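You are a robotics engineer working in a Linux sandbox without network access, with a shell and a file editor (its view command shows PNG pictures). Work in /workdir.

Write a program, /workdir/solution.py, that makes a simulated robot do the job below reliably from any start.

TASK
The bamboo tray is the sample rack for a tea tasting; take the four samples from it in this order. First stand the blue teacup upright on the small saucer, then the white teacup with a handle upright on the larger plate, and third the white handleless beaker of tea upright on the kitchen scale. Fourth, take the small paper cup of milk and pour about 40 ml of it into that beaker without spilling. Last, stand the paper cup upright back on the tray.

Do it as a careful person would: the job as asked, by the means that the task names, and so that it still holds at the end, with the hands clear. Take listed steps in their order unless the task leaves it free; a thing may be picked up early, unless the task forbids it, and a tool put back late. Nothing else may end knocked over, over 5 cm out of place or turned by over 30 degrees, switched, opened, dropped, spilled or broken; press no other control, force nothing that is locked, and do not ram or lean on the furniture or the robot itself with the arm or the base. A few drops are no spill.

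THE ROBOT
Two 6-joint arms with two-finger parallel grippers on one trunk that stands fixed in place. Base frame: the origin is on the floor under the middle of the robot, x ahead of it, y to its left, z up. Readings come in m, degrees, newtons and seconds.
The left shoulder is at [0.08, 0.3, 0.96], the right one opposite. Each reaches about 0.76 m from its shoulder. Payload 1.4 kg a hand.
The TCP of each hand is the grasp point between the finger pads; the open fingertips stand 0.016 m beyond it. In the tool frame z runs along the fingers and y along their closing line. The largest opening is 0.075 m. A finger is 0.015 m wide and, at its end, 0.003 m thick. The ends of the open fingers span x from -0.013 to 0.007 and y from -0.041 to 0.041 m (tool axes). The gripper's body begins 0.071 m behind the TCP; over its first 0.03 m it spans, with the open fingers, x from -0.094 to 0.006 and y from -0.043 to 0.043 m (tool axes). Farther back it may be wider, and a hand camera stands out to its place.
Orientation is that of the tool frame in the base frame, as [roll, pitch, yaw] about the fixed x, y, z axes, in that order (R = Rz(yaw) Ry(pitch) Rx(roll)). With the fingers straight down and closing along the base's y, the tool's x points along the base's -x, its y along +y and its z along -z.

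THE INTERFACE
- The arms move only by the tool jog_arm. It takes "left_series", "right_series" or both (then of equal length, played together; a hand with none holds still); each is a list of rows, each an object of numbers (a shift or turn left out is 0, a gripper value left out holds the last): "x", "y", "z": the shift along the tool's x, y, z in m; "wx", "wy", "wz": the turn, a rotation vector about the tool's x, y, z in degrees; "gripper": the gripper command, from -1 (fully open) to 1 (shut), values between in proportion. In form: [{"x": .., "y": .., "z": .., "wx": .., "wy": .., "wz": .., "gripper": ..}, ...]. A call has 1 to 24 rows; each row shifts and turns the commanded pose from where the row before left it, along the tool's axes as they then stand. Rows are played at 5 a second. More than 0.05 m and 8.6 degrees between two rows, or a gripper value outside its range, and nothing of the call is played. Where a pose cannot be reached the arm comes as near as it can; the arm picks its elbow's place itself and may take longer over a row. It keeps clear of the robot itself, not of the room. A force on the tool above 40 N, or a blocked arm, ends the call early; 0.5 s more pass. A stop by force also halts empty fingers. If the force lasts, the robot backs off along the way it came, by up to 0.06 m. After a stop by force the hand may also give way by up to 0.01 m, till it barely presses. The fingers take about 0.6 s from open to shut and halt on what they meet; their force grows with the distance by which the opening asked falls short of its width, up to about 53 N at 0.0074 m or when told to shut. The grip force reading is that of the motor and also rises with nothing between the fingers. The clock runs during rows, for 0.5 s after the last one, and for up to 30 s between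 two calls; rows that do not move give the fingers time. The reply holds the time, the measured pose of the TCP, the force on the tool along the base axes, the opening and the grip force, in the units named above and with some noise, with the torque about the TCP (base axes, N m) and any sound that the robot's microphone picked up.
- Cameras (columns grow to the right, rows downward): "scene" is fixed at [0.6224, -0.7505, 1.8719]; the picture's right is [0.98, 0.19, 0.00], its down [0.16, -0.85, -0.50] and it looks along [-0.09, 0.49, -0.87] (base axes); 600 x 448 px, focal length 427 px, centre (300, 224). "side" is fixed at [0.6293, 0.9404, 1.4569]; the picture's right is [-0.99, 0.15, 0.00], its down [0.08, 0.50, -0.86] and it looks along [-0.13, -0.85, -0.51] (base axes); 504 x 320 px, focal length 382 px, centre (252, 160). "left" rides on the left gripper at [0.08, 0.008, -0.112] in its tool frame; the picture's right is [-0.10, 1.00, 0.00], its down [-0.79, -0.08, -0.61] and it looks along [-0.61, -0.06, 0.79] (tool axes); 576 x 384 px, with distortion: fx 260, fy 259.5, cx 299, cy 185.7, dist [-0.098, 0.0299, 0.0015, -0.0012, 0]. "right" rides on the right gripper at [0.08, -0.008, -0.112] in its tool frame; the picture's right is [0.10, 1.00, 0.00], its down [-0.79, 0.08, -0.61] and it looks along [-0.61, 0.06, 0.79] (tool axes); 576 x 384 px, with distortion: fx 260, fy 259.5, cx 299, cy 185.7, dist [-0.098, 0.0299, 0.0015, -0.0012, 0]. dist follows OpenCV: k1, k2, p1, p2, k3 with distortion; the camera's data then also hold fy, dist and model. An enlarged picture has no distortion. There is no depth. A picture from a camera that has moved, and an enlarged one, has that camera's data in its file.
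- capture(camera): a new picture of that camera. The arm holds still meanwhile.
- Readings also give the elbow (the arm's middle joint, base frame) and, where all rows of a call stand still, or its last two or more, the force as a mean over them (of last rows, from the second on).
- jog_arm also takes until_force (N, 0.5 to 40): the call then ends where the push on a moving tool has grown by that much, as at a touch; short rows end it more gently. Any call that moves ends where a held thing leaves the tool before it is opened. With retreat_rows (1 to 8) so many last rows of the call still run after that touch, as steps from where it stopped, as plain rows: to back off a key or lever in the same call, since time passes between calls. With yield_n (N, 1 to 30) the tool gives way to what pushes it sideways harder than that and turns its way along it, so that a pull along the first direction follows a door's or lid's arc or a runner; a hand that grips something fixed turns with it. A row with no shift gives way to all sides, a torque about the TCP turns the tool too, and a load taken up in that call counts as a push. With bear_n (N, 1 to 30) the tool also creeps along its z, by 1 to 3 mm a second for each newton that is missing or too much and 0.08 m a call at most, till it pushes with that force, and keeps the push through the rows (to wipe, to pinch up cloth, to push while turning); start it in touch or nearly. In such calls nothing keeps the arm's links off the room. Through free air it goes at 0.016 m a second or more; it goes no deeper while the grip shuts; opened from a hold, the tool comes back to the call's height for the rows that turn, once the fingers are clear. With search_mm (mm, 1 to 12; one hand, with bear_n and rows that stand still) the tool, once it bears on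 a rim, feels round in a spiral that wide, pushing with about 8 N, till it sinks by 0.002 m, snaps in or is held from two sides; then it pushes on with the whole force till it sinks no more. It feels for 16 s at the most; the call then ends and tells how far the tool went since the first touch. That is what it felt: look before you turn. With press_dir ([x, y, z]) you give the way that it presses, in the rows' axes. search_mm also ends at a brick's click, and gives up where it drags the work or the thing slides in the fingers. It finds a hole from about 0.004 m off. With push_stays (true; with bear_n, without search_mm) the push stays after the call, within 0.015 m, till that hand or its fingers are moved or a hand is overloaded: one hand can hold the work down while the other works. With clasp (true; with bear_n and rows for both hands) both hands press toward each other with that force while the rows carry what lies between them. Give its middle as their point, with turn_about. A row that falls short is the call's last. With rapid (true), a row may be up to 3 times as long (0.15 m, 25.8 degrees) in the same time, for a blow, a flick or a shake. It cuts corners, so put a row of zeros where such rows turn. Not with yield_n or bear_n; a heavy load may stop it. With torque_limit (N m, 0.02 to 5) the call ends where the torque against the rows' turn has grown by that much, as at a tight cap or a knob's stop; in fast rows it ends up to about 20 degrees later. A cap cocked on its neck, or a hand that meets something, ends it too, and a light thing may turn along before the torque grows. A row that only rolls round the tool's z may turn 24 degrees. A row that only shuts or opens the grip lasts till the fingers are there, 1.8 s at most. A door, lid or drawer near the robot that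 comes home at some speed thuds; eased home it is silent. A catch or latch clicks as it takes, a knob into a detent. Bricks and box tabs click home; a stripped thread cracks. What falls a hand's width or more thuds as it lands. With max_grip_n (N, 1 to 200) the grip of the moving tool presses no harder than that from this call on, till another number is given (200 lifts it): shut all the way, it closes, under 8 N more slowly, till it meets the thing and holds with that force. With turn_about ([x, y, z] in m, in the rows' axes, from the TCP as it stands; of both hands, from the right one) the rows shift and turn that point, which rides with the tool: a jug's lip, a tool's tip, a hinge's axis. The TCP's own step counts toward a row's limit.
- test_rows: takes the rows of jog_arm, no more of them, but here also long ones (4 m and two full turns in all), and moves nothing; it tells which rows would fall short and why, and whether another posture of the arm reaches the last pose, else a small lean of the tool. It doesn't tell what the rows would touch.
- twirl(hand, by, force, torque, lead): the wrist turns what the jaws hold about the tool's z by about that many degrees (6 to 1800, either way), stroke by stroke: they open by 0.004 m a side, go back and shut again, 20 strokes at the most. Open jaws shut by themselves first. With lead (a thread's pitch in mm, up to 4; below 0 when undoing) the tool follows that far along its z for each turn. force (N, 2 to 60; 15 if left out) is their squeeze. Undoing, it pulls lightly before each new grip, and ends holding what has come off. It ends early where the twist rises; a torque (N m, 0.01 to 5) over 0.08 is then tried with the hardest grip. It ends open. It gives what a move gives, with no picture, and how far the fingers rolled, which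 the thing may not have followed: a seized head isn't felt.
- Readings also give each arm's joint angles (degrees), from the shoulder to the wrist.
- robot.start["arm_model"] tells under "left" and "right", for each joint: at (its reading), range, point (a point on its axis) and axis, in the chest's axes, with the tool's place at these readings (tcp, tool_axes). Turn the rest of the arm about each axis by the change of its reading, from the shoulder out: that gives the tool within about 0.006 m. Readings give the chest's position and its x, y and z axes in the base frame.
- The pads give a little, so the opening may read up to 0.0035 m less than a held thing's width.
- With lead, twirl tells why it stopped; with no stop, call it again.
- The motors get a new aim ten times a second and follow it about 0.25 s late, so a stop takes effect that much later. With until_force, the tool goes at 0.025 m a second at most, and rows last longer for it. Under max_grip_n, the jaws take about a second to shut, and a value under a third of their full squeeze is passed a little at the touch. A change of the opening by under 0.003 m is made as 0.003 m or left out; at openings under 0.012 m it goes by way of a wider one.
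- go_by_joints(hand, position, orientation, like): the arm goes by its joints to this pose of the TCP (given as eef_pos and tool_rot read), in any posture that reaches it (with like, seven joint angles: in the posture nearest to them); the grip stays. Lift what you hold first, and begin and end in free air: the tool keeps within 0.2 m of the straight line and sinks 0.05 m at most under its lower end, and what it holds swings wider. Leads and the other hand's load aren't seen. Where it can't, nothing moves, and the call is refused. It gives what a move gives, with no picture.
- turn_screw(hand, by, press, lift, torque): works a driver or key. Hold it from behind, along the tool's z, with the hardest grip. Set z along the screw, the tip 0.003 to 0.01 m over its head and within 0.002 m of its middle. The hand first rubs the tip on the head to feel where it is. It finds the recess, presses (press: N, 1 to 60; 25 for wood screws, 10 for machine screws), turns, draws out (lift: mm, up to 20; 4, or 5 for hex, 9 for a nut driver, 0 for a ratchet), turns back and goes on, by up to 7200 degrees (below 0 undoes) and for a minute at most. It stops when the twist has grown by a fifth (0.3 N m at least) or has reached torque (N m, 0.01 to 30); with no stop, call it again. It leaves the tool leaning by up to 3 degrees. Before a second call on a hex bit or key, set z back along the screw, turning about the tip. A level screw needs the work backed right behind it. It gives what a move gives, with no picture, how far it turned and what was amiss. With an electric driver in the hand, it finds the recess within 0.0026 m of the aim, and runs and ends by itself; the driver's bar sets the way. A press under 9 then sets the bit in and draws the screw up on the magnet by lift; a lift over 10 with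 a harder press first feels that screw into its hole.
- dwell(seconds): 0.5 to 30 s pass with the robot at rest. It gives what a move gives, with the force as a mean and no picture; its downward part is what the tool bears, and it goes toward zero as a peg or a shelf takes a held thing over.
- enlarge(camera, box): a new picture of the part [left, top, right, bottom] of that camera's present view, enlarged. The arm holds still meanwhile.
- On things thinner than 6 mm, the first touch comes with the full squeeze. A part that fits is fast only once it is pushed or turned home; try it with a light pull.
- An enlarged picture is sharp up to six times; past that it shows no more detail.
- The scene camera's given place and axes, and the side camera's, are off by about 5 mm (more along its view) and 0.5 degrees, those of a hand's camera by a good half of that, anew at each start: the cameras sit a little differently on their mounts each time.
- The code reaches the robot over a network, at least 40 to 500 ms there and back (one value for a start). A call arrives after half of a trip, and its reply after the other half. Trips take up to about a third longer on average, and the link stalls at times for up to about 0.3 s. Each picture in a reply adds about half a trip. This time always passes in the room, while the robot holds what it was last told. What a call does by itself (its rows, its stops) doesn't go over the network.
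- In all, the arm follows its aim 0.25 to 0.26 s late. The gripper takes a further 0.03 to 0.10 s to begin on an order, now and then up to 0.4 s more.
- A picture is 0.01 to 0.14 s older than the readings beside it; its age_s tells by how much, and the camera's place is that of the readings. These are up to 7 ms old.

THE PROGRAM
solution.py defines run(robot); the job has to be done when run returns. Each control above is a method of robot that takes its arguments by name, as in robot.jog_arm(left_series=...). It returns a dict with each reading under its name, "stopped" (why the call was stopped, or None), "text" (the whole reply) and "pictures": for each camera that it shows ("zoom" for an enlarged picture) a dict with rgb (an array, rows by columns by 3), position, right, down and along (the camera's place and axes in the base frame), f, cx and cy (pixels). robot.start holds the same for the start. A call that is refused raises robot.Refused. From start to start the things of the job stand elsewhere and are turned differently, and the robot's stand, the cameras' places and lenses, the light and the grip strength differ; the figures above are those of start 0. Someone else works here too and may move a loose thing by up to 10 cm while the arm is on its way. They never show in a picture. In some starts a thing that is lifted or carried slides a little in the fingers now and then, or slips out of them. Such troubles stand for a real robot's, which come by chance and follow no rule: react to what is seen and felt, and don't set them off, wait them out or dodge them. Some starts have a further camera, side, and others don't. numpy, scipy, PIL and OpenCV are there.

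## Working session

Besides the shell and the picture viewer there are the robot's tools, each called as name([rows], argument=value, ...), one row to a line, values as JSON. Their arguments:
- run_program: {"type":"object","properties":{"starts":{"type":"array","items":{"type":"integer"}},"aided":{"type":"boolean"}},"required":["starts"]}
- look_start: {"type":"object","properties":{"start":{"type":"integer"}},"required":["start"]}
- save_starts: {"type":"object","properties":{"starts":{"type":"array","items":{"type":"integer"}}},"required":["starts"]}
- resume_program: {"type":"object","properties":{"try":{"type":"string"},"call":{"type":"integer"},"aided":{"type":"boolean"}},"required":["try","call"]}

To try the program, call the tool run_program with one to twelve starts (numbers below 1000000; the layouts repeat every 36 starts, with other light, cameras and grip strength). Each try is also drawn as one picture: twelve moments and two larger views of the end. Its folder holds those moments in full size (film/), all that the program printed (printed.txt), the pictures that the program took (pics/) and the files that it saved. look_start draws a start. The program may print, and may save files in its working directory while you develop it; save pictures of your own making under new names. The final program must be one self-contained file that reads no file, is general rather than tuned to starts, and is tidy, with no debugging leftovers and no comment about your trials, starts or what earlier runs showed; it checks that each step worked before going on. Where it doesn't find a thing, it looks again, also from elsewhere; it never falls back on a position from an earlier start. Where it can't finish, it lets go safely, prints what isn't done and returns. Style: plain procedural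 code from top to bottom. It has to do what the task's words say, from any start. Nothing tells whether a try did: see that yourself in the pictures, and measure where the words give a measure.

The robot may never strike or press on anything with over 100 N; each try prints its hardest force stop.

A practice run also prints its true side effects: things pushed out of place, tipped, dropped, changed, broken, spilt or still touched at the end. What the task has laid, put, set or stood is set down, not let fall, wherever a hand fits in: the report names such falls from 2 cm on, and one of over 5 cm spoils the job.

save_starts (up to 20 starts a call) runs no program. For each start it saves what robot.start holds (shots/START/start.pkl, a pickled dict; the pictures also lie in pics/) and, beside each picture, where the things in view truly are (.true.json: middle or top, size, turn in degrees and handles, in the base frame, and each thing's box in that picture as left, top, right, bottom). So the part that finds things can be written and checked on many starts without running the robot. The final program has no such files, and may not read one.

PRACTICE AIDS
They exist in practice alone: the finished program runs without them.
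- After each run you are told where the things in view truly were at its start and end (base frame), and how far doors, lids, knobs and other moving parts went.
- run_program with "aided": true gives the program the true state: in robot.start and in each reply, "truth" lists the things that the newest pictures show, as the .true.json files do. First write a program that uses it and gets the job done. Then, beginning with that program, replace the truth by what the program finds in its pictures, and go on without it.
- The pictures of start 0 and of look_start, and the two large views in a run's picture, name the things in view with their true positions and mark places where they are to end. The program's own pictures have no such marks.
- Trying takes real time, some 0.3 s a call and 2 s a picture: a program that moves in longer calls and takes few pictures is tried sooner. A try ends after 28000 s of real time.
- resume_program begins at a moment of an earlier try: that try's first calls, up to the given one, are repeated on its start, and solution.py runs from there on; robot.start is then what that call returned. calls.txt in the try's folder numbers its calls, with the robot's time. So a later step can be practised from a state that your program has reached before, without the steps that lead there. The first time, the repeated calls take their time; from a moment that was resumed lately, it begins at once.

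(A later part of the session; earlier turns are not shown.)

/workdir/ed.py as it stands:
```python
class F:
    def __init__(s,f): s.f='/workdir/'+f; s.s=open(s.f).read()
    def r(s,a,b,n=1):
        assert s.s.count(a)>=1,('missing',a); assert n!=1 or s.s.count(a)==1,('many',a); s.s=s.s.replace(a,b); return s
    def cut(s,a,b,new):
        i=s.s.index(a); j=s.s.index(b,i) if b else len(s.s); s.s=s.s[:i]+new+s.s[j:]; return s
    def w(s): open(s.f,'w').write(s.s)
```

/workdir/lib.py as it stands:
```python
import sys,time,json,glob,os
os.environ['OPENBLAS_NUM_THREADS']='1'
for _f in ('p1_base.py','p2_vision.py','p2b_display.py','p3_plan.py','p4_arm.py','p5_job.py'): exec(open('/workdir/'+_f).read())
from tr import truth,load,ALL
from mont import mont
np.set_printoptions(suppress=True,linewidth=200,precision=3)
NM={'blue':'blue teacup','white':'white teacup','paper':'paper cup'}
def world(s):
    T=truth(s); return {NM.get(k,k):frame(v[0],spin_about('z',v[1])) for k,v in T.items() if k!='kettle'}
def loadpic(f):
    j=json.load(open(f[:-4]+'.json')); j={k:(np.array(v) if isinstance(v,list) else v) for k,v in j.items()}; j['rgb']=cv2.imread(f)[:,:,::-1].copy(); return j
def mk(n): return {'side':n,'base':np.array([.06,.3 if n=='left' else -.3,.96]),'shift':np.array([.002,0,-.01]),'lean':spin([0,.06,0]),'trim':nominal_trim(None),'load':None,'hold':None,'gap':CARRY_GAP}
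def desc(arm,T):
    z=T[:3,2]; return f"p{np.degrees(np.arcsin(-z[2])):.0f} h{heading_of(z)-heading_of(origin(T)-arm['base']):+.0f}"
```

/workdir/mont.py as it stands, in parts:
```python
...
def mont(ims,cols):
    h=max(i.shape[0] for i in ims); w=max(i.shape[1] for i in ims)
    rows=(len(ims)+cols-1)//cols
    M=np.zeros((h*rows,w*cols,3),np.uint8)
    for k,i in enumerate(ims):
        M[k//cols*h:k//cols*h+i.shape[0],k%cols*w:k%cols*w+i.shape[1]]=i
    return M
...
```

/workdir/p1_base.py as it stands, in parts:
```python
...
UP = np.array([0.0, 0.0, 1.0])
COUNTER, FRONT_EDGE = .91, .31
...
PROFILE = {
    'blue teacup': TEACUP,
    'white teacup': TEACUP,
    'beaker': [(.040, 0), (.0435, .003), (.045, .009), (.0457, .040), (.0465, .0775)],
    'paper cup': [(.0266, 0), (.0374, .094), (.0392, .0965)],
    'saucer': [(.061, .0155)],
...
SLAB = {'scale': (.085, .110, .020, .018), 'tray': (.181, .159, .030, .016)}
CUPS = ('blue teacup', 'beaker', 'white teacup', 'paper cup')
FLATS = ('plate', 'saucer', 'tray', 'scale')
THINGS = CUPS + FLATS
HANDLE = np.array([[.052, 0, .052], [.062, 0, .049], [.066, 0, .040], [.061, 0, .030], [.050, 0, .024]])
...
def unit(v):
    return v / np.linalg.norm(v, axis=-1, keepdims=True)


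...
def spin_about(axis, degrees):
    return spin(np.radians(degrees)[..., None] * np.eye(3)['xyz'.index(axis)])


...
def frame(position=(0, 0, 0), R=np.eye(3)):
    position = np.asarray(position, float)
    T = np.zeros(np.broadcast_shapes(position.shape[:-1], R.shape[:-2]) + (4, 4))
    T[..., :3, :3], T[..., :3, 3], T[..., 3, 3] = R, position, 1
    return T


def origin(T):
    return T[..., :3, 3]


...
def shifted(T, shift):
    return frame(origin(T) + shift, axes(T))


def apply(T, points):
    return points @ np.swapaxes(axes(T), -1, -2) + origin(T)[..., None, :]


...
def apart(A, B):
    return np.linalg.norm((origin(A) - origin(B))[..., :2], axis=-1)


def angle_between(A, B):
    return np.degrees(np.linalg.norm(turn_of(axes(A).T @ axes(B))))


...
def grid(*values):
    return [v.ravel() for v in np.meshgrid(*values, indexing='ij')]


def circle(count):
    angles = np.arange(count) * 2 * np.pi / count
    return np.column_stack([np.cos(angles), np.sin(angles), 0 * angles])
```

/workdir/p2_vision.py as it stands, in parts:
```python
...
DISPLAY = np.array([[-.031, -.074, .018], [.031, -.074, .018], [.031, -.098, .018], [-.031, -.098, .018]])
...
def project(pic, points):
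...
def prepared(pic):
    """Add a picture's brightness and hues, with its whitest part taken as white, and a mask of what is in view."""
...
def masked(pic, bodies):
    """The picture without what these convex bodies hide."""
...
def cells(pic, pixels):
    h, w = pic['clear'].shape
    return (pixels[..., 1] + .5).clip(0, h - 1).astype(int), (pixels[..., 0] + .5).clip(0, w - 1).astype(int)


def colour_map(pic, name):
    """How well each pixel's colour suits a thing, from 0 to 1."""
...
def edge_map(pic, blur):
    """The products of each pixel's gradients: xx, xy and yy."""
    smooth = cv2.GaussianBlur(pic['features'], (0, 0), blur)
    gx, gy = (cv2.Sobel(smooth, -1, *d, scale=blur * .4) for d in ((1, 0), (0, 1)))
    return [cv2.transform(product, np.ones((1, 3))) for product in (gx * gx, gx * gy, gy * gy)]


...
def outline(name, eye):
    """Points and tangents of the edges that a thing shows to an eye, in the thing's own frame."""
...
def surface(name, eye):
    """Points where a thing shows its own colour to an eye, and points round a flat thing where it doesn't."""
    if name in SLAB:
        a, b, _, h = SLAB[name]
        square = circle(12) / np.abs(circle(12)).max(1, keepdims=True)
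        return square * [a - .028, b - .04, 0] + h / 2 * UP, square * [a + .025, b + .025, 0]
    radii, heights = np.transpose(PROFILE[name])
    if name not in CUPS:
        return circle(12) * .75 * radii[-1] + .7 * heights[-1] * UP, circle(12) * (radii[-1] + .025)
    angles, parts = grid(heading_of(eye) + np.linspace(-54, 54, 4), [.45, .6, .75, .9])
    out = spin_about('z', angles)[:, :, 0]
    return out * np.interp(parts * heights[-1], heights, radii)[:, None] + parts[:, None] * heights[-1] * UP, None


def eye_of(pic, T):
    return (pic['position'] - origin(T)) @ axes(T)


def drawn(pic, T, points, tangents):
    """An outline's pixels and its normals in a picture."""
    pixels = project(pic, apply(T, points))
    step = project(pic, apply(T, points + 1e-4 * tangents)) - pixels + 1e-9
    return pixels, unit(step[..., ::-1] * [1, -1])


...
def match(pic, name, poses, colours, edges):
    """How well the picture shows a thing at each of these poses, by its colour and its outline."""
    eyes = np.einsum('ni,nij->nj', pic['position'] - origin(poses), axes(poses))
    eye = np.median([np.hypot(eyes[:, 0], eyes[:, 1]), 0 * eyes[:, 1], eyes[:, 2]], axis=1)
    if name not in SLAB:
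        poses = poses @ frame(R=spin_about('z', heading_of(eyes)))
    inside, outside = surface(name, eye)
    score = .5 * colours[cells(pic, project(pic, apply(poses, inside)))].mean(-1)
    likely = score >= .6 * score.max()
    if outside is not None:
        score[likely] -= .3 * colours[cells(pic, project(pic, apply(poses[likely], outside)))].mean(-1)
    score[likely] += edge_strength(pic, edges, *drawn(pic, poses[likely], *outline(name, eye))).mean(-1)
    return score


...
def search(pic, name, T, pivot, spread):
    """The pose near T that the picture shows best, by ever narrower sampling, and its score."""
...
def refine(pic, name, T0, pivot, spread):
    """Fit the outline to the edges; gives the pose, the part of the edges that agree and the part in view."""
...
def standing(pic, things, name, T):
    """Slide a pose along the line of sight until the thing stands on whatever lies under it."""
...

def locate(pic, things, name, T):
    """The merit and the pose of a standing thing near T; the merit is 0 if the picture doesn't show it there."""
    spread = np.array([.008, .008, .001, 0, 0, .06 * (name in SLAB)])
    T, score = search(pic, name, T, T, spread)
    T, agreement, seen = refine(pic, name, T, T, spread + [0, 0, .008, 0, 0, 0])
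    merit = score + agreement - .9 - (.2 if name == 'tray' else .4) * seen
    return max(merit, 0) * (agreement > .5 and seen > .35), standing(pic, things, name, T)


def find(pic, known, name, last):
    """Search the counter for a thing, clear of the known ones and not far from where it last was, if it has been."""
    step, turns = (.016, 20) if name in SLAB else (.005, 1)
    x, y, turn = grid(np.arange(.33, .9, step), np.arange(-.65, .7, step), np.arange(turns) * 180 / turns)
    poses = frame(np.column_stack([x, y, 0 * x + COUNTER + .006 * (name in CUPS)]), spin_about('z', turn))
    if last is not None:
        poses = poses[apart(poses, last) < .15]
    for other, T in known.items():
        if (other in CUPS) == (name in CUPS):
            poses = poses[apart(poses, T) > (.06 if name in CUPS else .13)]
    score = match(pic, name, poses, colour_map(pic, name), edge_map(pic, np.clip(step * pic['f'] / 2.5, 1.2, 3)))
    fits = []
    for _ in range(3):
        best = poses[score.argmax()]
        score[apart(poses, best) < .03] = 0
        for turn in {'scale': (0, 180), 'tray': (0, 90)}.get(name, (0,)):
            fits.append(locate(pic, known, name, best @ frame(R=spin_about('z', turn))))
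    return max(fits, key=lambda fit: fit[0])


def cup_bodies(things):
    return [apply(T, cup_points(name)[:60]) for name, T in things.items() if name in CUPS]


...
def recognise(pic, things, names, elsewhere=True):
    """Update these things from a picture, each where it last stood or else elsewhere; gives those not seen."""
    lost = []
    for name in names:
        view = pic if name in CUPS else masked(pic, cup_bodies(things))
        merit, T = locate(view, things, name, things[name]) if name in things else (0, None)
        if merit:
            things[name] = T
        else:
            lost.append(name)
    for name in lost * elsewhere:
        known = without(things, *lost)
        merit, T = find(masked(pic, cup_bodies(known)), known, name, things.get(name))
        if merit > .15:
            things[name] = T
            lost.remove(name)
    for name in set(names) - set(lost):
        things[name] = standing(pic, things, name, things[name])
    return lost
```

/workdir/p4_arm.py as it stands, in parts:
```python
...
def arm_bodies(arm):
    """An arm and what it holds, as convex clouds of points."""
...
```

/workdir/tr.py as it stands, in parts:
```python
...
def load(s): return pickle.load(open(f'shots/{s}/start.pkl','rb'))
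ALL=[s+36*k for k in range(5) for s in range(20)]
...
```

View /workdir/v/a.png

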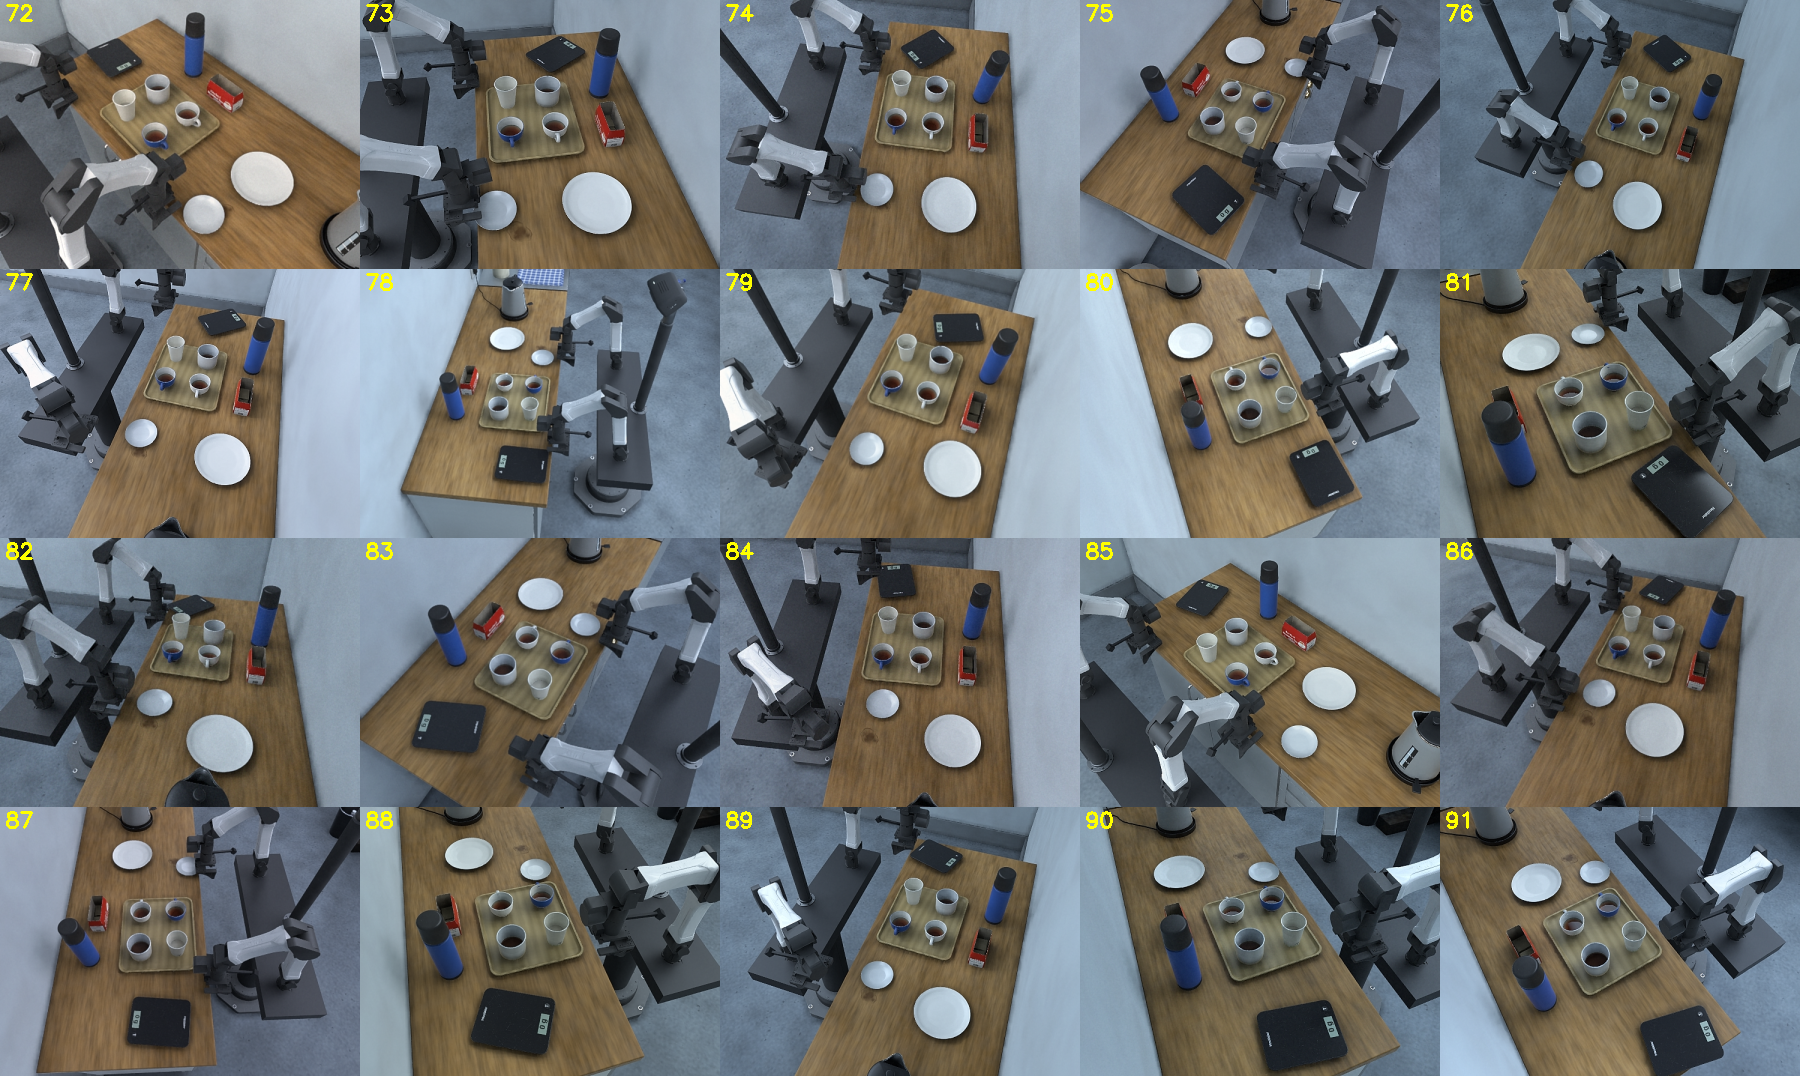

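```bash
cd /workdir; cat > c1.py <<'E'
from lib import *
import pickle
out={}
for s in ALL:
    st=load(s); W=world(s); arms=[dict(mk(n),reading=st) for n in('left','right')]
    pic=masked(prepared(st['pictures']['scene']),[b for a in arms for b in arm_bodies(a)]); th=dict(W)
    for n in CUPS+FLATS:
        view=pic if n in CUPS else masked(pic,cup_bodies(th)); T=W[n]
        d=origin(th['blue teacup'])-origin(W['blue teacup']); 
        m,T=max([locate(view,W,n,shifted(T,d*k)) for k in (0,1)],key=lambda f:f[0])
        if m==0 or apart(T,W[n])>.035: print(s,n,'not located',m,apart(T,W[n]))
        else: th[n]=T
    out[s]=th
pickle.dump(out,open('seen.pkl','wb'))
E
python3 c1.py; cat > c2.py <<'E'
from lib import *
import pickle
S=pickle.load(open('seen.pkl','rb')); parts=np.array([-.7,-.45,-.2,.1,.4,.7]); R={}; el=[]
for s in ALL:
    pic=prepared(load(s)['pictures']['scene'])
    for n in CUPS:
        T=S[s][n]; r,h=PROFILE[n][-1]; away=unit((origin(T)-pic['position'])*[1,1,0]); p=origin(T)+h*UP+parts[:,None]*r*away
        R.setdefault(n,[]).append(pic['features'][cells(pic,project(pic,p))]/[.7,1,1.5]); el.append(np.degrees(np.arcsin(-unit(origin(T)-pic['position'])[2])))
print('elev',np.percentile(el,[0,5,50,95,100]))
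np.set_printoptions(precision=2)
for n in CUPS:
    A=np.array(R[n]); print(n)
    for k,f in enumerate(('light','warm')): print(' ',f,*[np.percentile(A[:,i,k],[1,50,99]) for i in range(len(parts))])
    print('  contrast',np.percentile(A[:,-1,0]-A[:,:4,0].min(1),[0,2,50,98,100]),'warmest',np.percentile(A[:,:4,1].max(1),[0,2,50,98,100]))
E
python3 c2.py
```

```text
147 plate not located 0.6865567567110119 0.03659004462943499
elev [31.339 35.712 47.934 60.831 63.845]
blue teacup
  light [-1.78 -1.49 -0.69] [-1.82 -1.38 -0.72] [-1.68 -1.16 -0.65] [-1.34 -0.75 -0.36] [-0.81 -0.5  -0.19] [-0.68 -0.39 -0.12]
  warm [0.04 0.64 1.02] [0.03 0.61 1.  ] [-0.01  0.4   1.03] [-0.03  0.05  0.7 ] [-0.06  0.03  0.08] [-0.1   0.02  0.07]
  contrast [0.72 0.8  1.16 1.47 1.58] warmest [0.24 0.34 0.68 1.03 1.08]
beaker
  light [-2.08 -1.54 -0.58] [-2.07 -1.39 -0.49] [-2.11 -0.96 -0.4 ] [-1.61 -0.6  -0.28] [-0.9 -0.5 -0.2] [-0.75 -0.46 -0.13]
  warm [-0.08  0.35  0.53] [-0.09  0.2   0.49] [-0.12 -0.04  0.41] [-0.13 -0.07  0.12] [-0.15 -0.07 -0.04] [-0.16 -0.07 -0.03]
  contrast [0.24 0.32 1.17 1.45 1.47] warmest [-0.09 -0.07  0.35  0.53  0.55]
white teacup
  light [-1.85 -1.52 -0.67] [-1.8  -1.34 -0.91] [-1.65 -1.11 -0.48] [-1.35 -0.64 -0.28] [-0.76 -0.4  -0.13] [-0.58 -0.3  -0.06]
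  warm [0.07 0.62 0.97] [0.07 0.61 0.96] [-0.01  0.44  0.96] [-0.03  0.03  0.61] [-0.09 -0.    0.04] [-0.1  -0.    0.03]
  contrast [0.71 0.78 1.26 1.49 1.55] warmest [0.25 0.37 0.67 0.96 0.99]
paper cup
  light [-0.86 -0.5  -0.24] [-0.93 -0.49 -0.24] [-0.89 -0.42 -0.2 ] [-0.74 -0.36 -0.15] [-0.66 -0.34 -0.1 ] [-0.64 -0.33 -0.07]
  warm [0.03 0.11 0.17] [0.04 0.11 0.16] [0.04 0.1  0.15] [0.02 0.1  0.13] [0.01 0.09 0.13] [0.   0.08 0.13]
  contrast [0.04 0.06 0.25 0.38 0.42] warmest [-0.01  0.06  0.11  0.16  0.17]
```

```bash
cd /workdir; python3 - <<'E'
from ed import F
f=F('p2_vision.py')
f.r('''def find(pic, known, name, last):''','''def opening_suits(pic, name, poses):
    """Whether a cup's opening shows what it should at these poses: a pale far wall, and dark tea or none before it."""
    r, h = PROFILE[name][-1]
    away = r * unit((origin(poses) - pic['position']) * [1, 1, 0])
    at = cells(pic, project(pic, origin(poses) + h * UP + np.multiply.outer([.7, -.2, -.45, -.7], away)))
    light, warm, _ = np.moveaxis(pic['features'][at], -1, 0)
    darker = light[0] - light[1:].min(0)
    drink = {'beaker': darker > .05, 'paper cup': darker < .42}.get(name, darker > .32)
    return (light[0] > -.75) & (np.abs(warm[0]) < .25) & drink | ~pic['clear'][at].all(0)


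def find(pic, known, name, last):''')
f.r('''    fits = []
    for _ in range(3):
        best = poses[score.argmax()]
        score[apart(poses, best) < .03] = 0
''','''    if name in CUPS:
        score *= opening_suits(pic, name, poses)
    fits = []
    for _ in range(4):
        best = poses[score.argmax()]
        score[apart(poses, best) < .04] = 0
''')
f.r('''    return max(merit, 0) * (agreement > .5 and seen > .35), standing(pic, things, name, T)''','''    likely = agreement > .5 and seen > .35 and (name in FLATS or opening_suits(pic, name, T))
    return max(merit, 0) * likely, standing(pic, things, name, T)''')
f.w()
E
cat > tdet.py <<'E'
from lib import *
import pickle
from multiprocessing import Pool
SEEN=pickle.load(open('seen.pkl','rb'))
LOG=[]; _l=locate
def locate(pic,things,name,T):
    r=_l(pic,things,name,T); LOG.append((name,*r)); return r
def one(s):
    st=load(s); W=SEEN[s]; arms=[dict(mk(n),reading=st) for n in('left','right')]; t0=time.time()
    pic=masked(prepared(st['pictures']['scene']),[b for a in arms for b in arm_bodies(a)]); th={}; LOG.clear()
    lost=recognise(pic,th,THINGS); t0=time.time()-t0
    wrong=[n for n in th if apart(th[n],W[n])>.02 or (n=='scale' and angle_between(th[n],W[n])>8) or (n=='tray' and 8<angle_between(th[n],W[n])<172)]
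    if lost or wrong: print(s,'lost',lost,'wrong',wrong,flush=True)
    o={}
    for n in THINGS:
        ok=lambda T:apart(T,W[n])<.02 and not (n=='scale' and angle_between(T,W[n])>8) and not(n=='tray' and 8<angle_between(T,W[n])<172)
        g=max([m for k,m,T in LOG if k==n and ok(T)],default=0); b=max([(m,min(W,key=lambda k:apart(T,W[k]) if k in THINGS else 9)) for k,m,T in LOG if k==n and not ok(T)],default=(0,''),key=lambda t:t[0]); o[n]=(g,b[0],b[1],s)
    return o,t0
starts=[int(a) for a in sys.argv[1:]] or ALL
R=Pool(2).map(one,starts); print('time',np.mean([r[1] for r in R]))
for n in THINGS:
    L=[r[0][n] for r in R]
    print(n[:5],'lowest good',*[f'{g:.2f}({s})' for g,b,w,s in sorted(L)[:3]],'| margin',*[f'{g:.2f}-{b:.2f}{w[:5]}({s})' for g,b,w,s in sorted(L,key=lambda t:t[0]-t[1])[:4]],'| max bad %.2f'%max(t[1] for t in L))
E
python3 tdet.py
```

```text
4 lost ['blue teacup'] wrong []
52 lost [] wrong ['tray']
91 lost ['white teacup'] wrong []
147 lost [] wrong ['plate']
time 5.53700073480606
blue  lowest good 0.00(0) 0.00(1) 0.00(2) | margin 0.00-0.00(0) 0.00-0.00(1) 0.00-0.00(2) 0.00-0.00(3) | max bad 0.00
beake lowest good 0.00(0) 0.00(1) 0.00(2) | margin 0.00-0.00(0) 0.00-0.00(1) 0.00-0.00(2) 0.00-0.00(3) | max bad 0.00
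white lowest good 0.00(0) 0.00(1) 0.00(2) | margin 0.00-0.00(0) 0.00-0.00(1) 0.00-0.00(2) 0.00-0.00(3) | max bad 0.00
paper lowest good 0.00(0) 0.00(1) 0.00(2) | margin 0.00-0.00(0) 0.00-0.00(1) 0.00-0.00(2) 0.00-0.00(3) | max bad 0.00
plate lowest good 0.00(0) 0.00(1) 0.00(2) | margin 0.00-0.00(0) 0.00-0.00(1) 0.00-0.00(2) 0.00-0.00(3) | max bad 0.00
sauce lowest good 0.00(0) 0.00(1) 0.00(2) | margin 0.00-0.00(0) 0.00-0.00(1) 0.00-0.00(2) 0.00-0.00(3) | max bad 0.00
tray lowest good 0.00(0) 0.00(1) 0.00(2) | margin 0.00-0.00(0) 0.00-0.00(1) 0.00-0.00(2) 0.00-0.00(3) | max bad 0.00
scale lowest good 0.00(0) 0.00(1) 0.00(2) | margin 0.00-0.00(0) 0.00-0.00(1) 0.00-0.00(2) 0.00-0.00(3) | max bad 0.00
```

```bash
cd /workdir; sed -i 's/^def one(s):/import lib; lib.locate=locate\ndef one(s):/' tdet.py; cat > c3.py <<'E'
from lib import *
import pickle
SEEN=pickle.load(open('seen.pkl','rb')); ims=[]
def ovl(pic,items,centre,half=60,k=4):
    im=cv2.resize(pic['rgb'][:,:,::-1],None,fx=k,fy=k,interpolation=cv2.INTER_CUBIC)
    for name,T,col in items:
        for u in (drawn(pic,T,*outline(name,eye_of(pic,T)))[0]+.5)*k-.5: cv2.circle(im,tuple(u.round().astype(int)),1,col,-1)
    im=cv2.copyMakeBorder(im,*[half*k]*4,0); c=(project(pic,centre)*k).astype(int); return im[c[1]:c[1]+2*half*k,c[0]:c[0]+2*half*k]
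if __name__=='__main__':
  for s,n in [(4,'blue teacup'),(52,'tray'),(91,'white teacup'),(147,'plate')]:
    st=load(s); W=SEEN[s]; arms=[dict(mk(n),reading=st) for n in('left','right')]
    pic=masked(prepared(st['pictures']['scene']),[b for a in arms for b in arm_bodies(a)]); th={}; recognise(pic,th,THINGS)
    if n in CUPS:
        r,h=PROFILE[n][-1]; T=W[n]; away=r*unit((origin(T)-pic['position'])*[1,1,0]); print(pic['features'][cells(pic,project(pic,origin(T)+h*UP+np.multiply.outer([.7,-.2,-.45,-.7],away)))][:,:2].T, locate(pic,W,n,T)[0])
    else: print(origin(th[n])-origin(W[n]),angle_between(th[n],W[n]),origin(th[n])-origin(world(s)[n]))
    ims.append(ovl(pic,[(n,W[n],(0,255,0))]+([(n,th[n],(0,0,255))] if n in th else []),origin(W[n]),*((60,4) if n!='tray' else (120,2))))
  cv2.imwrite('v/a.png',mont(ims,4))
E
python3 c3.py
```

```text
[[-0.09  -0.577 -0.756 -0.904]
 [ 0.045  0.258  0.633  0.725]] 0.595903705603341
[-0.013 -0.019  0.   ] 89.85679397248339 [-0.016 -0.012  0.   ]
[[-0.407 -0.57  -0.637 -0.681]
 [-0.045  0.097  0.073  0.145]] 0.0
[ 0.006 -0.036  0.   ] 52.0 [ 0.006 -0.036  0.   ]
```

View /workdir/v/a.png

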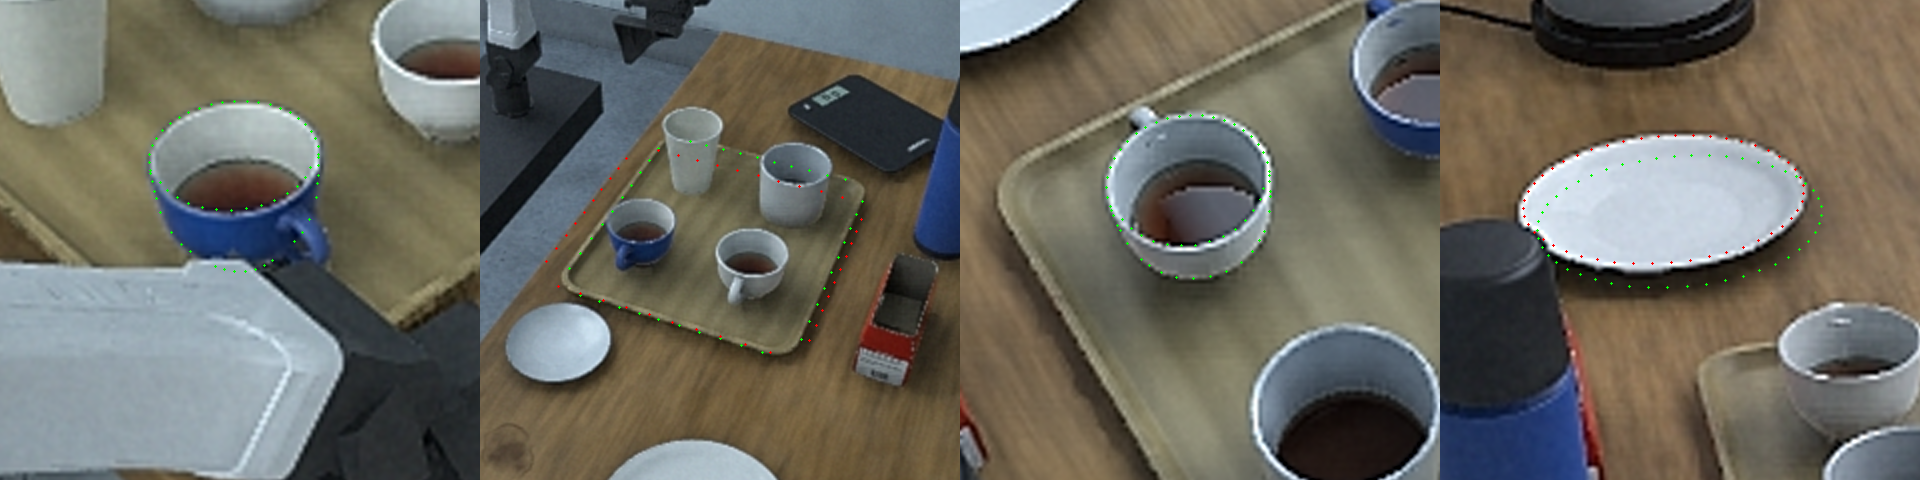

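```bash
cd /workdir; cat > c4.py <<'E'
from lib import *
import pickle
SEEN=pickle.load(open('seen.pkl','rb')); A=[];B=[]
for s in ALL:
    pic=prepared(load(s)['pictures']['scene']); T=SEEN[s]['tray']; a,b,_,h=SLAB['tray']
    arms=[dict(mk(n),reading=load(s)) for n in('left','right')]; pic=masked(pic,[b for a in arms for b in arm_bodies(a)]+cup_bodies(SEEN[s]))
    sq=circle(24)/np.abs(circle(24)).max(1,keepdims=True)
    for L,p in((A,sq*[a-.025,b-.025,0]+.008*UP),(B,sq*[a+.03,b+.03,0])):
        w=apply(T,p); w=w[w[:,0]>origin(T)[0]-.15]; at=cells(pic,project(pic,w)); f=(pic['features'][at]/[.7,1,1.5])[pic['clear'][at]]; L.append(np.median(f,0))
A=np.array(A);B=np.array(B)
for k,f in enumerate(('light','warm','red')): print(f,'tray',np.percentile(A[:,k],[0,5,50,95,100]),'wood',np.percentile(B[:,k],[0,5,50,95,100]))
q=lambda A:A[:,2]/A[:,1]; print('ratio',np.percentile(q(A),[0,5,50,95,100]),np.percentile(q(B),[0,5,50,95,100]))
ims=[]
for s in (52,144,76):
    pic=prepared(load(s)['pictures']['scene']); ims.append(cv2.cvtColor((colour_map(pic,'tray')*255).astype(np.uint8),8))
cv2.imwrite('v/a.png',mont(ims,3))
E
python3 c4.py
```

```text
light tray [-0.753 -0.713 -0.626 -0.52  -0.463] wood [-0.847 -0.783 -0.677 -0.578 -0.511]
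warm tray [0.283 0.326 0.406 0.436 0.441] wood [0.489 0.52  0.599 0.623 0.64 ]
red tray [0.058 0.098 0.124 0.133 0.142] wood [0.17  0.214 0.235 0.249 0.264]
ratio [0.206 0.279 0.305 0.329 0.349] [0.348 0.38  0.396 0.417 0.432]
```

View /workdir/v/a.png

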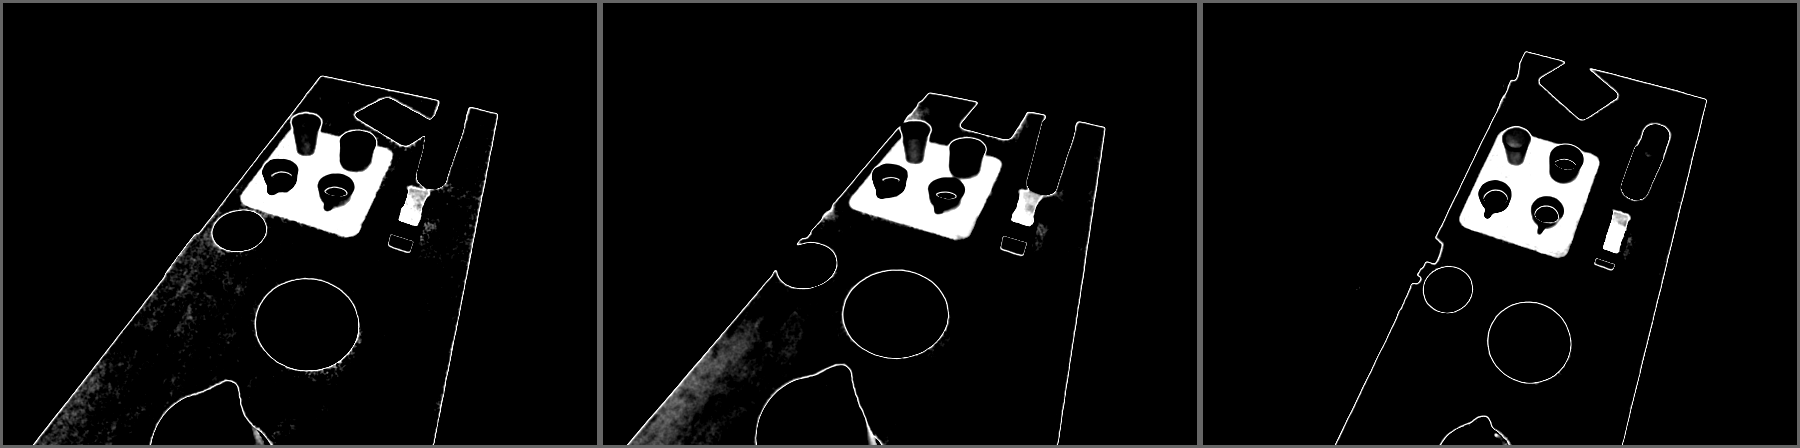

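```bash
cd /workdir; python3 - <<'E'
from ed import F
f=F('p2_vision.py')
f.r('''        return square * [a - .028, b - .04, 0] + h / 2 * UP, square * [a + .025, b + .025, 0]''','''        inside, outside = ([a - .028, b - .04, 0], .025) if name == 'scale' else ([a - .01, b - .01, 0], .012)
        return square * inside + h * UP, square * [a + outside, b + outside, 0] + h / 2 * UP''')
f.cut('def opening_suits','def find','')
f.r('''def locate(pic, things, name, T):''','''def opening_suits(pic, name, poses):
    """From 0 to 1, how well a cup's opening shows what it should: a pale far wall, and dark tea or none before it."""
    r, h = PROFILE[name][-1]
    away = r * unit((origin(poses) - pic['position']) * [1, 1, 0])
    at = cells(pic, project(pic, origin(poses) + h * UP + np.multiply.outer([.7, -.2, -.45, -.7], away)))
    light, warm, _ = np.moveaxis(pic['features'][at], -1, 0)
    darker = light[0] - light[1:].min(0)
    drink = {'beaker': darker > .1, 'paper cup': darker < .42}.get(name, darker > .32)
    pale = (light[0] > -.75) & (np.abs(warm[0]) < .25)
    return np.where(pic['clear'][at].all(0), pale * (.8 + .2 * drink), .9)


def locate(pic, things, name, T):''')
f.r('''    merit = score + agreement - .9 - (.2 if name == 'tray' else .4) * seen
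    likely = agreement > .5 and seen > .35 and (name in FLATS or opening_suits(pic, name, T))
    return max(merit, 0) * likely, standing(pic, things, name, T)''','''    score *= opening_suits(pic, name, T) if name in CUPS else 1
    merit = score + agreement - .9 - (.2 if name == 'tray' else .4) * seen
    return max(merit, 0) * (agreement > .5 and seen > .35), standing(pic, things, name, T)''')
f.r('''    score = match(pic, name, poses, colour_map(pic, name), edge_map(pic, np.clip(step * pic['f'] / 2.5, 1.2, 3)))
    if name in CUPS:
        score *= opening_suits(pic, name, poses)
''','''    suits = opening_suits(pic, name, poses) if name in CUPS else np.ones(len(poses))
    poses, edges = poses[suits >= suits.max() / 2], edge_map(pic, np.clip(step * pic['f'] / 2.5, 1.2, 3))
    score = match(pic, name, poses, colour_map(pic, name), edges) * suits[suits >= suits.max() / 2]
''')
f.w()
E
python3 - <<'E'
from lib import *
import pickle
S=pickle.load(open('seen.pkl','rb')); S[147]['plate']=shifted(S[147]['plate'],np.array([.006,-.036,0])); pickle.dump(S,open('seen.pkl','wb'))
E
python3 tdet.py
```

```text
112 lost ['blue teacup'] wrong []
time 4.826037375926972
blue  lowest good 0.00(112) 0.49(80) 0.52(146) | margin 0.00-0.00beake(112) 0.49-0.00beake(80) 0.52-0.00beake(146) 0.52-0.00beake(116) | max bad 0.07
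beake lowest good 0.67(39) 0.68(44) 0.69(108) | margin 0.78-0.36white(127) 0.74-0.30white(1) 0.80-0.36white(147) 0.76-0.28white(161) | max bad 0.37
white lowest good 0.60(91) 0.65(43) 0.69(150) | margin 0.71-0.51blue (112) 0.60-0.37paper(91) 0.69-0.33sauce(37) 0.70-0.32paper(12) | max bad 0.51
paper lowest good 0.47(6) 0.47(42) 0.49(52) | margin 0.47-0.00plate(6) 0.47-0.00plate(42) 0.49-0.00plate(52) 0.50-0.00plate(120) | max bad 0.21
plate lowest good 0.69(147) 0.71(6) 0.73(122) | margin 0.91-0.23sauce(1) 0.69-0.00scale(147) 0.71-0.00scale(6) 1.06-0.35plate(153) | max bad 0.35
sauce lowest good 0.68(47) 0.69(6) 0.73(160) | margin 0.68-0.07sauce(47) 0.69-0.00scale(6) 0.73-0.00scale(160) 0.73-0.00scale(145) | max bad 0.26
tray lowest good 0.72(126) 0.76(42) 0.77(4) | margin 0.81-0.79tray(52) 0.72-0.66tray(126) 0.94-0.79tray(86) 0.76-0.61tray(42) | max bad 0.83
scale lowest good 0.74(82) 0.76(120) 0.78(14) | margin 0.88-0.84scale(53) 0.81-0.69scale(12) 0.78-0.65scale(48) 0.82-0.66scale(52) | max bad 0.84
```

```bash
cd /workdir; cat > c5.py <<'E'
from c3 import *
ims=[]; C=[]
for s in ALL:
    pic=prepared(load(s)['pictures']['scene']); T=SEEN[s]['scale']; P=.25*DISPLAY+.75*np.roll(DISPLAY,2,0); P=np.vstack([P,P.mean(0)])
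    f=lambda P:pic['features'][cells(pic,project(pic,apply(T,P)))].mean(0)
    C.append((*(f(P)-f(P*[-1,-1,1])),s))
C=np.array(sorted(C)); print(C[:8].round(2)); print(np.percentile(C,[0,5,50,100],axis=0))
for s,n in [(112,'blue teacup'),(53,'scale'),(12,'scale'),(48,'scale'),(int(C[0,3]),'scale'),(int(C[1,3]),'scale')]:
    st=load(s); W=SEEN[s]; pic=prepared(st['pictures']['scene']); ims.append(ovl(pic,[(n,W[n],(0,255,0))],origin(W[n]),50,3))
cv2.imwrite('v/a.png',mont(ims,6))
E
python3 c5.py
```

```text
[[ -0.17  -0.    -0.13 147.  ]
 [ -0.09   0.01  -0.11 156.  ]
 [  0.14   0.    -0.12  39.  ]
 [  0.19   0.    -0.1  158.  ]
 [  0.22  -0.    -0.12 120.  ]
 [  0.24   0.02  -0.1   82.  ]
 [  0.26  -0.    -0.12  52.  ]
 [  0.27   0.01  -0.1   43.  ]]
[[ -0.167  -0.003  -0.139   0.   ]
 [  0.235   0.     -0.13    4.95 ]
 [  0.383   0.019  -0.104  81.5  ]
 [  0.626   0.065  -0.052 163.   ]]
```

View /workdir/v/a.png

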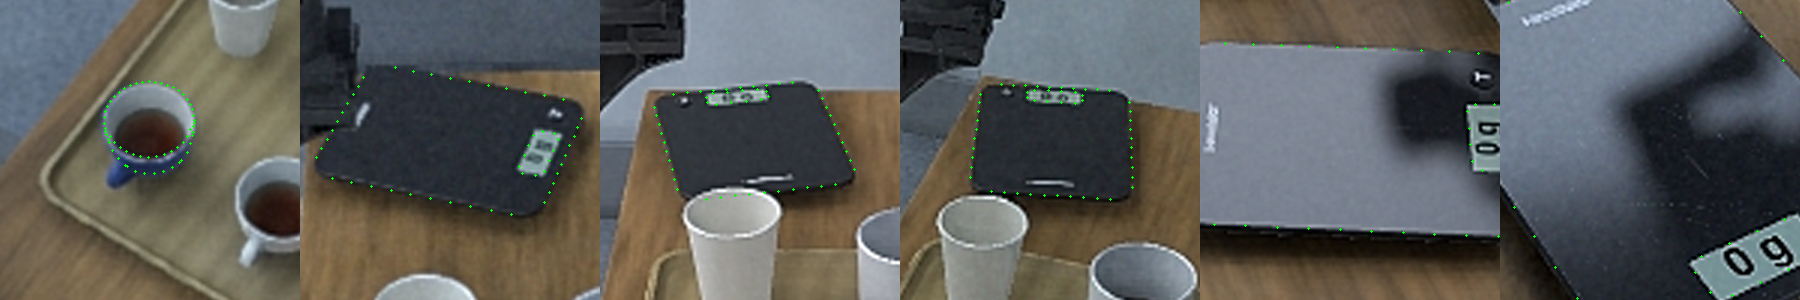

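```bash
cd /workdir; python3 - <<'E'
from ed import F
F('p1_base.py').r("""FLATS = ('plate', 'saucer', 'tray', 'scale')
THINGS = CUPS + FLATS""","""FLATS = ('tray', 'plate', 'saucer', 'scale')
THINGS = FLATS[:1] + CUPS + FLATS[1:]""").w()
f=F('p2_vision.py')
f.cut('def opening_suits','def cup_bodies','''def details(pic, name, poses):
    """From 0 to 1, how well a thing shows its marks: a cup a pale inner wall and its drink, the scale a green display."""
    if name in CUPS:
        r, h = PROFILE[name][-1]
        away = r * unit((origin(poses) - pic['position']) * [1, 1, 0])
        at = cells(pic, project(pic, origin(poses) + h * UP + np.multiply.outer([.7, -.2, -.45, -.7], away)))
        light, warm, _ = np.moveaxis(pic['features'][at], -1, 0)
        darker = light[0] - light[1:].min(0)
        drink = {'beaker': darker > .1, 'paper cup': darker < .42}.get(name, darker > .32)
        return np.where(pic['clear'][at].all(0), (light[0] > -.75) * (np.abs(warm[0]) < .25) * (.8 + .2 * drink), .9)
    if name == 'scale':
        points = .75 * DISPLAY + .25 * np.roll(DISPLAY, 2, 0)
        red = [pic['features'][cells(pic, project(pic, apply(poses, points * [1, end, 1])))][..., 2] for end in (1, -1)]
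        return np.interp(np.median(red[1] - red[0], axis=-1), [-.05, .05], [.6, 1])
    return np.ones(poses.shape[:-2])


def locate(pic, things, name, T):
    """The merit and the pose of a standing thing near T; the merit is 0 if the picture doesn't show it there."""
    spread = np.array([.008, .008, .001, 0, 0, .06 * (name in SLAB)])
    T, score = search(pic, name, T, T, spread)
    T, agreement, seen = refine(pic, name, T, T, spread + [0, 0, .008, 0, 0, 0])
    merit = score * details(pic, name, T) + agreement - .9 - .4 * seen
    return max(merit, 0) * (agreement > .5 and seen > .35), standing(pic, things, name, T)


def find(pic, known, name, expected):
    """Search the counter for a thing, clear of the known ones and first of all near where it is expected."""
    step, turns = (.016, 20) if name in SLAB else (.005, 1)
    x, y, turn = grid(np.arange(.33, .9, step), np.arange(-.65, .7, step), np.arange(turns) * 180 / turns)
    poses = frame(np.column_stack([x, y, 0 * x + COUNTER + .006 * (name in CUPS)]), spin_about('z', turn))
    for other, T in known.items():
        if (other in CUPS) == (name in CUPS):
            poses = poses[apart(poses, T) > (.06 if name in CUPS else .13)]
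    score = match(pic, name, poses, colour_map(pic, name), edge_map(pic, np.clip(step * pic['f'] / 2.5, 1.2, 3)))
    if name in CUPS:
        score *= details(pic, name, poses)
    if expected is not None:
        score -= .3 * (apart(poses, expected) > .15)
    fits = []
    for _ in range(4):
        best = poses[score.argmax()]
        score[apart(poses, best) < .04] = -1
        for turn in {'scale': (0, 180), 'tray': (0, 90)}.get(name, (0,)):
            fits.append(locate(pic, known, name, best @ frame(R=spin_about('z', turn))))
    return max(fits, key=lambda fit: fit[0])


''')
f.r('''    score = .5 * colours[cells(pic, project(pic, apply(poses, inside)))].mean(-1)
    likely = score >= .6 * score.max()
    if outside is not None:
        score[likely] -= .3 * colours[cells(pic, project(pic, apply(poses[likely], outside)))].mean(-1)
''','''    weight = .8 if name == 'tray' else .5
    score = weight * colours[cells(pic, project(pic, apply(poses, inside)))].mean(-1)
    likely = score >= (.3 if name == 'blue teacup' else .6) * score.max()
    if outside is not None:
        score[likely] -= (weight - .2) * colours[cells(pic, project(pic, apply(poses[likely], outside)))].mean(-1)
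''')
f.r('''        merit, T = find(masked(pic, cup_bodies(known)), known, name, things.get(name))
        if merit > .15:''','''        expected = things.get(name, things.get('tray') if name in CUPS else None)
        merit, T = find(masked(pic, cup_bodies(known)), known, name, expected)
        if merit > .33:''')
f.w()
E
python3 tdet.py
```

```text
108 lost [] wrong ['tray']
time 5.782423715591431
tray lowest good 0.49(4) 0.56(42) 0.59(72) | margin 0.64-0.73tray(108) 0.69-0.67tray(147) 0.71-0.65tray(156) 0.67-0.61tray(150) | max bad 0.73
blue  lowest good 0.37(112) 0.48(4) 0.49(80) | margin 0.63-0.36paper(5) 0.37-0.00beake(112) 0.63-0.25scale(76) 0.64-0.17plate(38) | max bad 0.36
beake lowest good 0.67(39) 0.68(44) 0.69(108) | margin 0.78-0.34white(127) 0.74-0.30white(1) 0.80-0.36white(147) 0.76-0.29white(161) | max bad 0.40
white lowest good 0.61(91) 0.64(43) 0.69(112) | margin 0.61-0.37paper(91) 0.69-0.42paper(112) 0.64-0.28paper(43) 0.70-0.32paper(12) | max bad 0.45
paper lowest good 0.45(42) 0.46(6) 0.48(120) | margin 0.45-0.00tray(42) 0.46-0.00plate(6) 0.48-0.00plate(120) 0.50-0.00plate(52) | max bad 0.20
plate lowest good 0.66(116) 0.69(147) 0.80(156) | margin 0.66-0.00sauce(116) 0.91-0.23sauce(1) 0.69-0.00scale(147) 1.06-0.35plate(153) | max bad 0.35
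sauce lowest good 0.68(47) 0.69(6) 0.73(160) | margin 0.68-0.07sauce(47) 0.69-0.00scale(6) 0.73-0.00scale(160) 0.73-0.00scale(145) | max bad 0.26
scale lowest good 0.74(82) 0.76(120) 0.78(14) | margin 0.88-0.44scale(53) 0.74-0.25scale(82) 0.81-0.27scale(12) 0.78-0.23scale(48) | max bad 0.44
```

```bash
cd /workdir; python3 - <<'E'
from ed import F
F('p1_base.py').r("""FLATS = ('tray', 'plate', 'saucer', 'scale')
THINGS = FLATS[:1] + CUPS + FLATS[1:]""","""FLATS = ('plate', 'saucer', 'tray', 'scale')
THINGS = ('tray',) + CUPS + FLATS  # the tray twice: to tell where the cups are, and then with the cups masked out""").w()
F('p2_vision.py').r("merit > .33","merit > .3").w()
E
python3 - <<'E'
import re
s=open('/workdir/tdet.py').read()
s=s.replace("    o={}\n","    o={}; LOG[:]=LOG[8:]\n").replace("for n in THINGS:\n    L=","for n in THINGS[1:]:\n    L=")
open('/workdir/tdet.py','w').write(s)
E
python3 tdet.py
```

```text
126 lost [] wrong ['tray']
time 6.6275914716720585
blue  lowest good 0.36(112) 0.49(80) 0.52(146) | margin 0.62-0.31paper(5) 0.36-0.00beake(112) 0.64-0.25scale(76) 0.65-0.17plate(38) | max bad 0.31
beake lowest good 0.67(39) 0.68(44) 0.69(108) | margin 0.74-0.30white(1) 0.80-0.36white(147) 0.78-0.33white(127) 0.76-0.28white(161) | max bad 0.37
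white lowest good 0.61(91) 0.65(43) 0.69(150) | margin 0.61-0.37paper(91) 0.69-0.42paper(112) 0.70-0.32paper(12) 0.69-0.31paper(150) | max bad 0.45
paper lowest good 0.47(6) 0.47(42) 0.49(52) | margin 0.47-0.00plate(6) 0.47-0.00tray(42) 0.49-0.00plate(52) 0.50-0.00plate(120) | max bad 0.20
plate lowest good 0.69(147) 0.71(6) 0.75(116) | margin 0.69-0.01scale(147) 0.91-0.23sauce(1) 0.71-0.00scale(6) 1.06-0.35plate(153) | max bad 0.35
sauce lowest good 0.68(47) 0.69(6) 0.73(160) | margin 0.68-0.10sauce(47) 0.69-0.00scale(6) 0.95-0.22scale(163) 0.73-0.00scale(160) | max bad 0.26
tray lowest good 0.61(126) 0.81(4) 0.81(42) | margin 0.61-0.65tray(126) 0.92-0.82tray(52) 0.97-0.78tray(116) 0.94-0.71tray(19) | max bad 0.89
scale lowest good 0.73(82) 0.76(120) 0.78(14) | margin 0.88-0.44scale(53) 0.73-0.25scale(82) 0.81-0.27scale(12) 0.78-0.23scale(48) | max bad 0.44
```

```bash
cd /workdir; cat > c6.py <<'E'
from c3 import *
ims=[]
for s in (126,52):
    st=load(s); W=SEEN[s]; arms=[dict(mk(n),reading=st) for n in('left','right')]
    pic=masked(prepared(st['pictures']['scene']),[b for a in arms for b in arm_bodies(a)]); th={}; recognise(pic,th,THINGS)
    v=masked(pic,cup_bodies(th)); im=dict(v,rgb=(v['rgb']*(.6+.4*v['clear'][...,None])).astype(np.uint8))
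    ims.append(ovl(im,[('tray',W['tray'],(0,255,0)),('tray',th['tray'],(0,0,255))],origin(W['tray']),90,3))
    ims.append(ovl(dict(v,rgb=cv2.cvtColor((colour_map(v,'tray')*255).astype(np.uint8),8)),[('tray',th['tray'],(0,0,255))],origin(W['tray']),90,3))
cv2.imwrite('v/a.png',mont(ims[:3],3))
E
python3 c6.py
```

```text
(no output)
```

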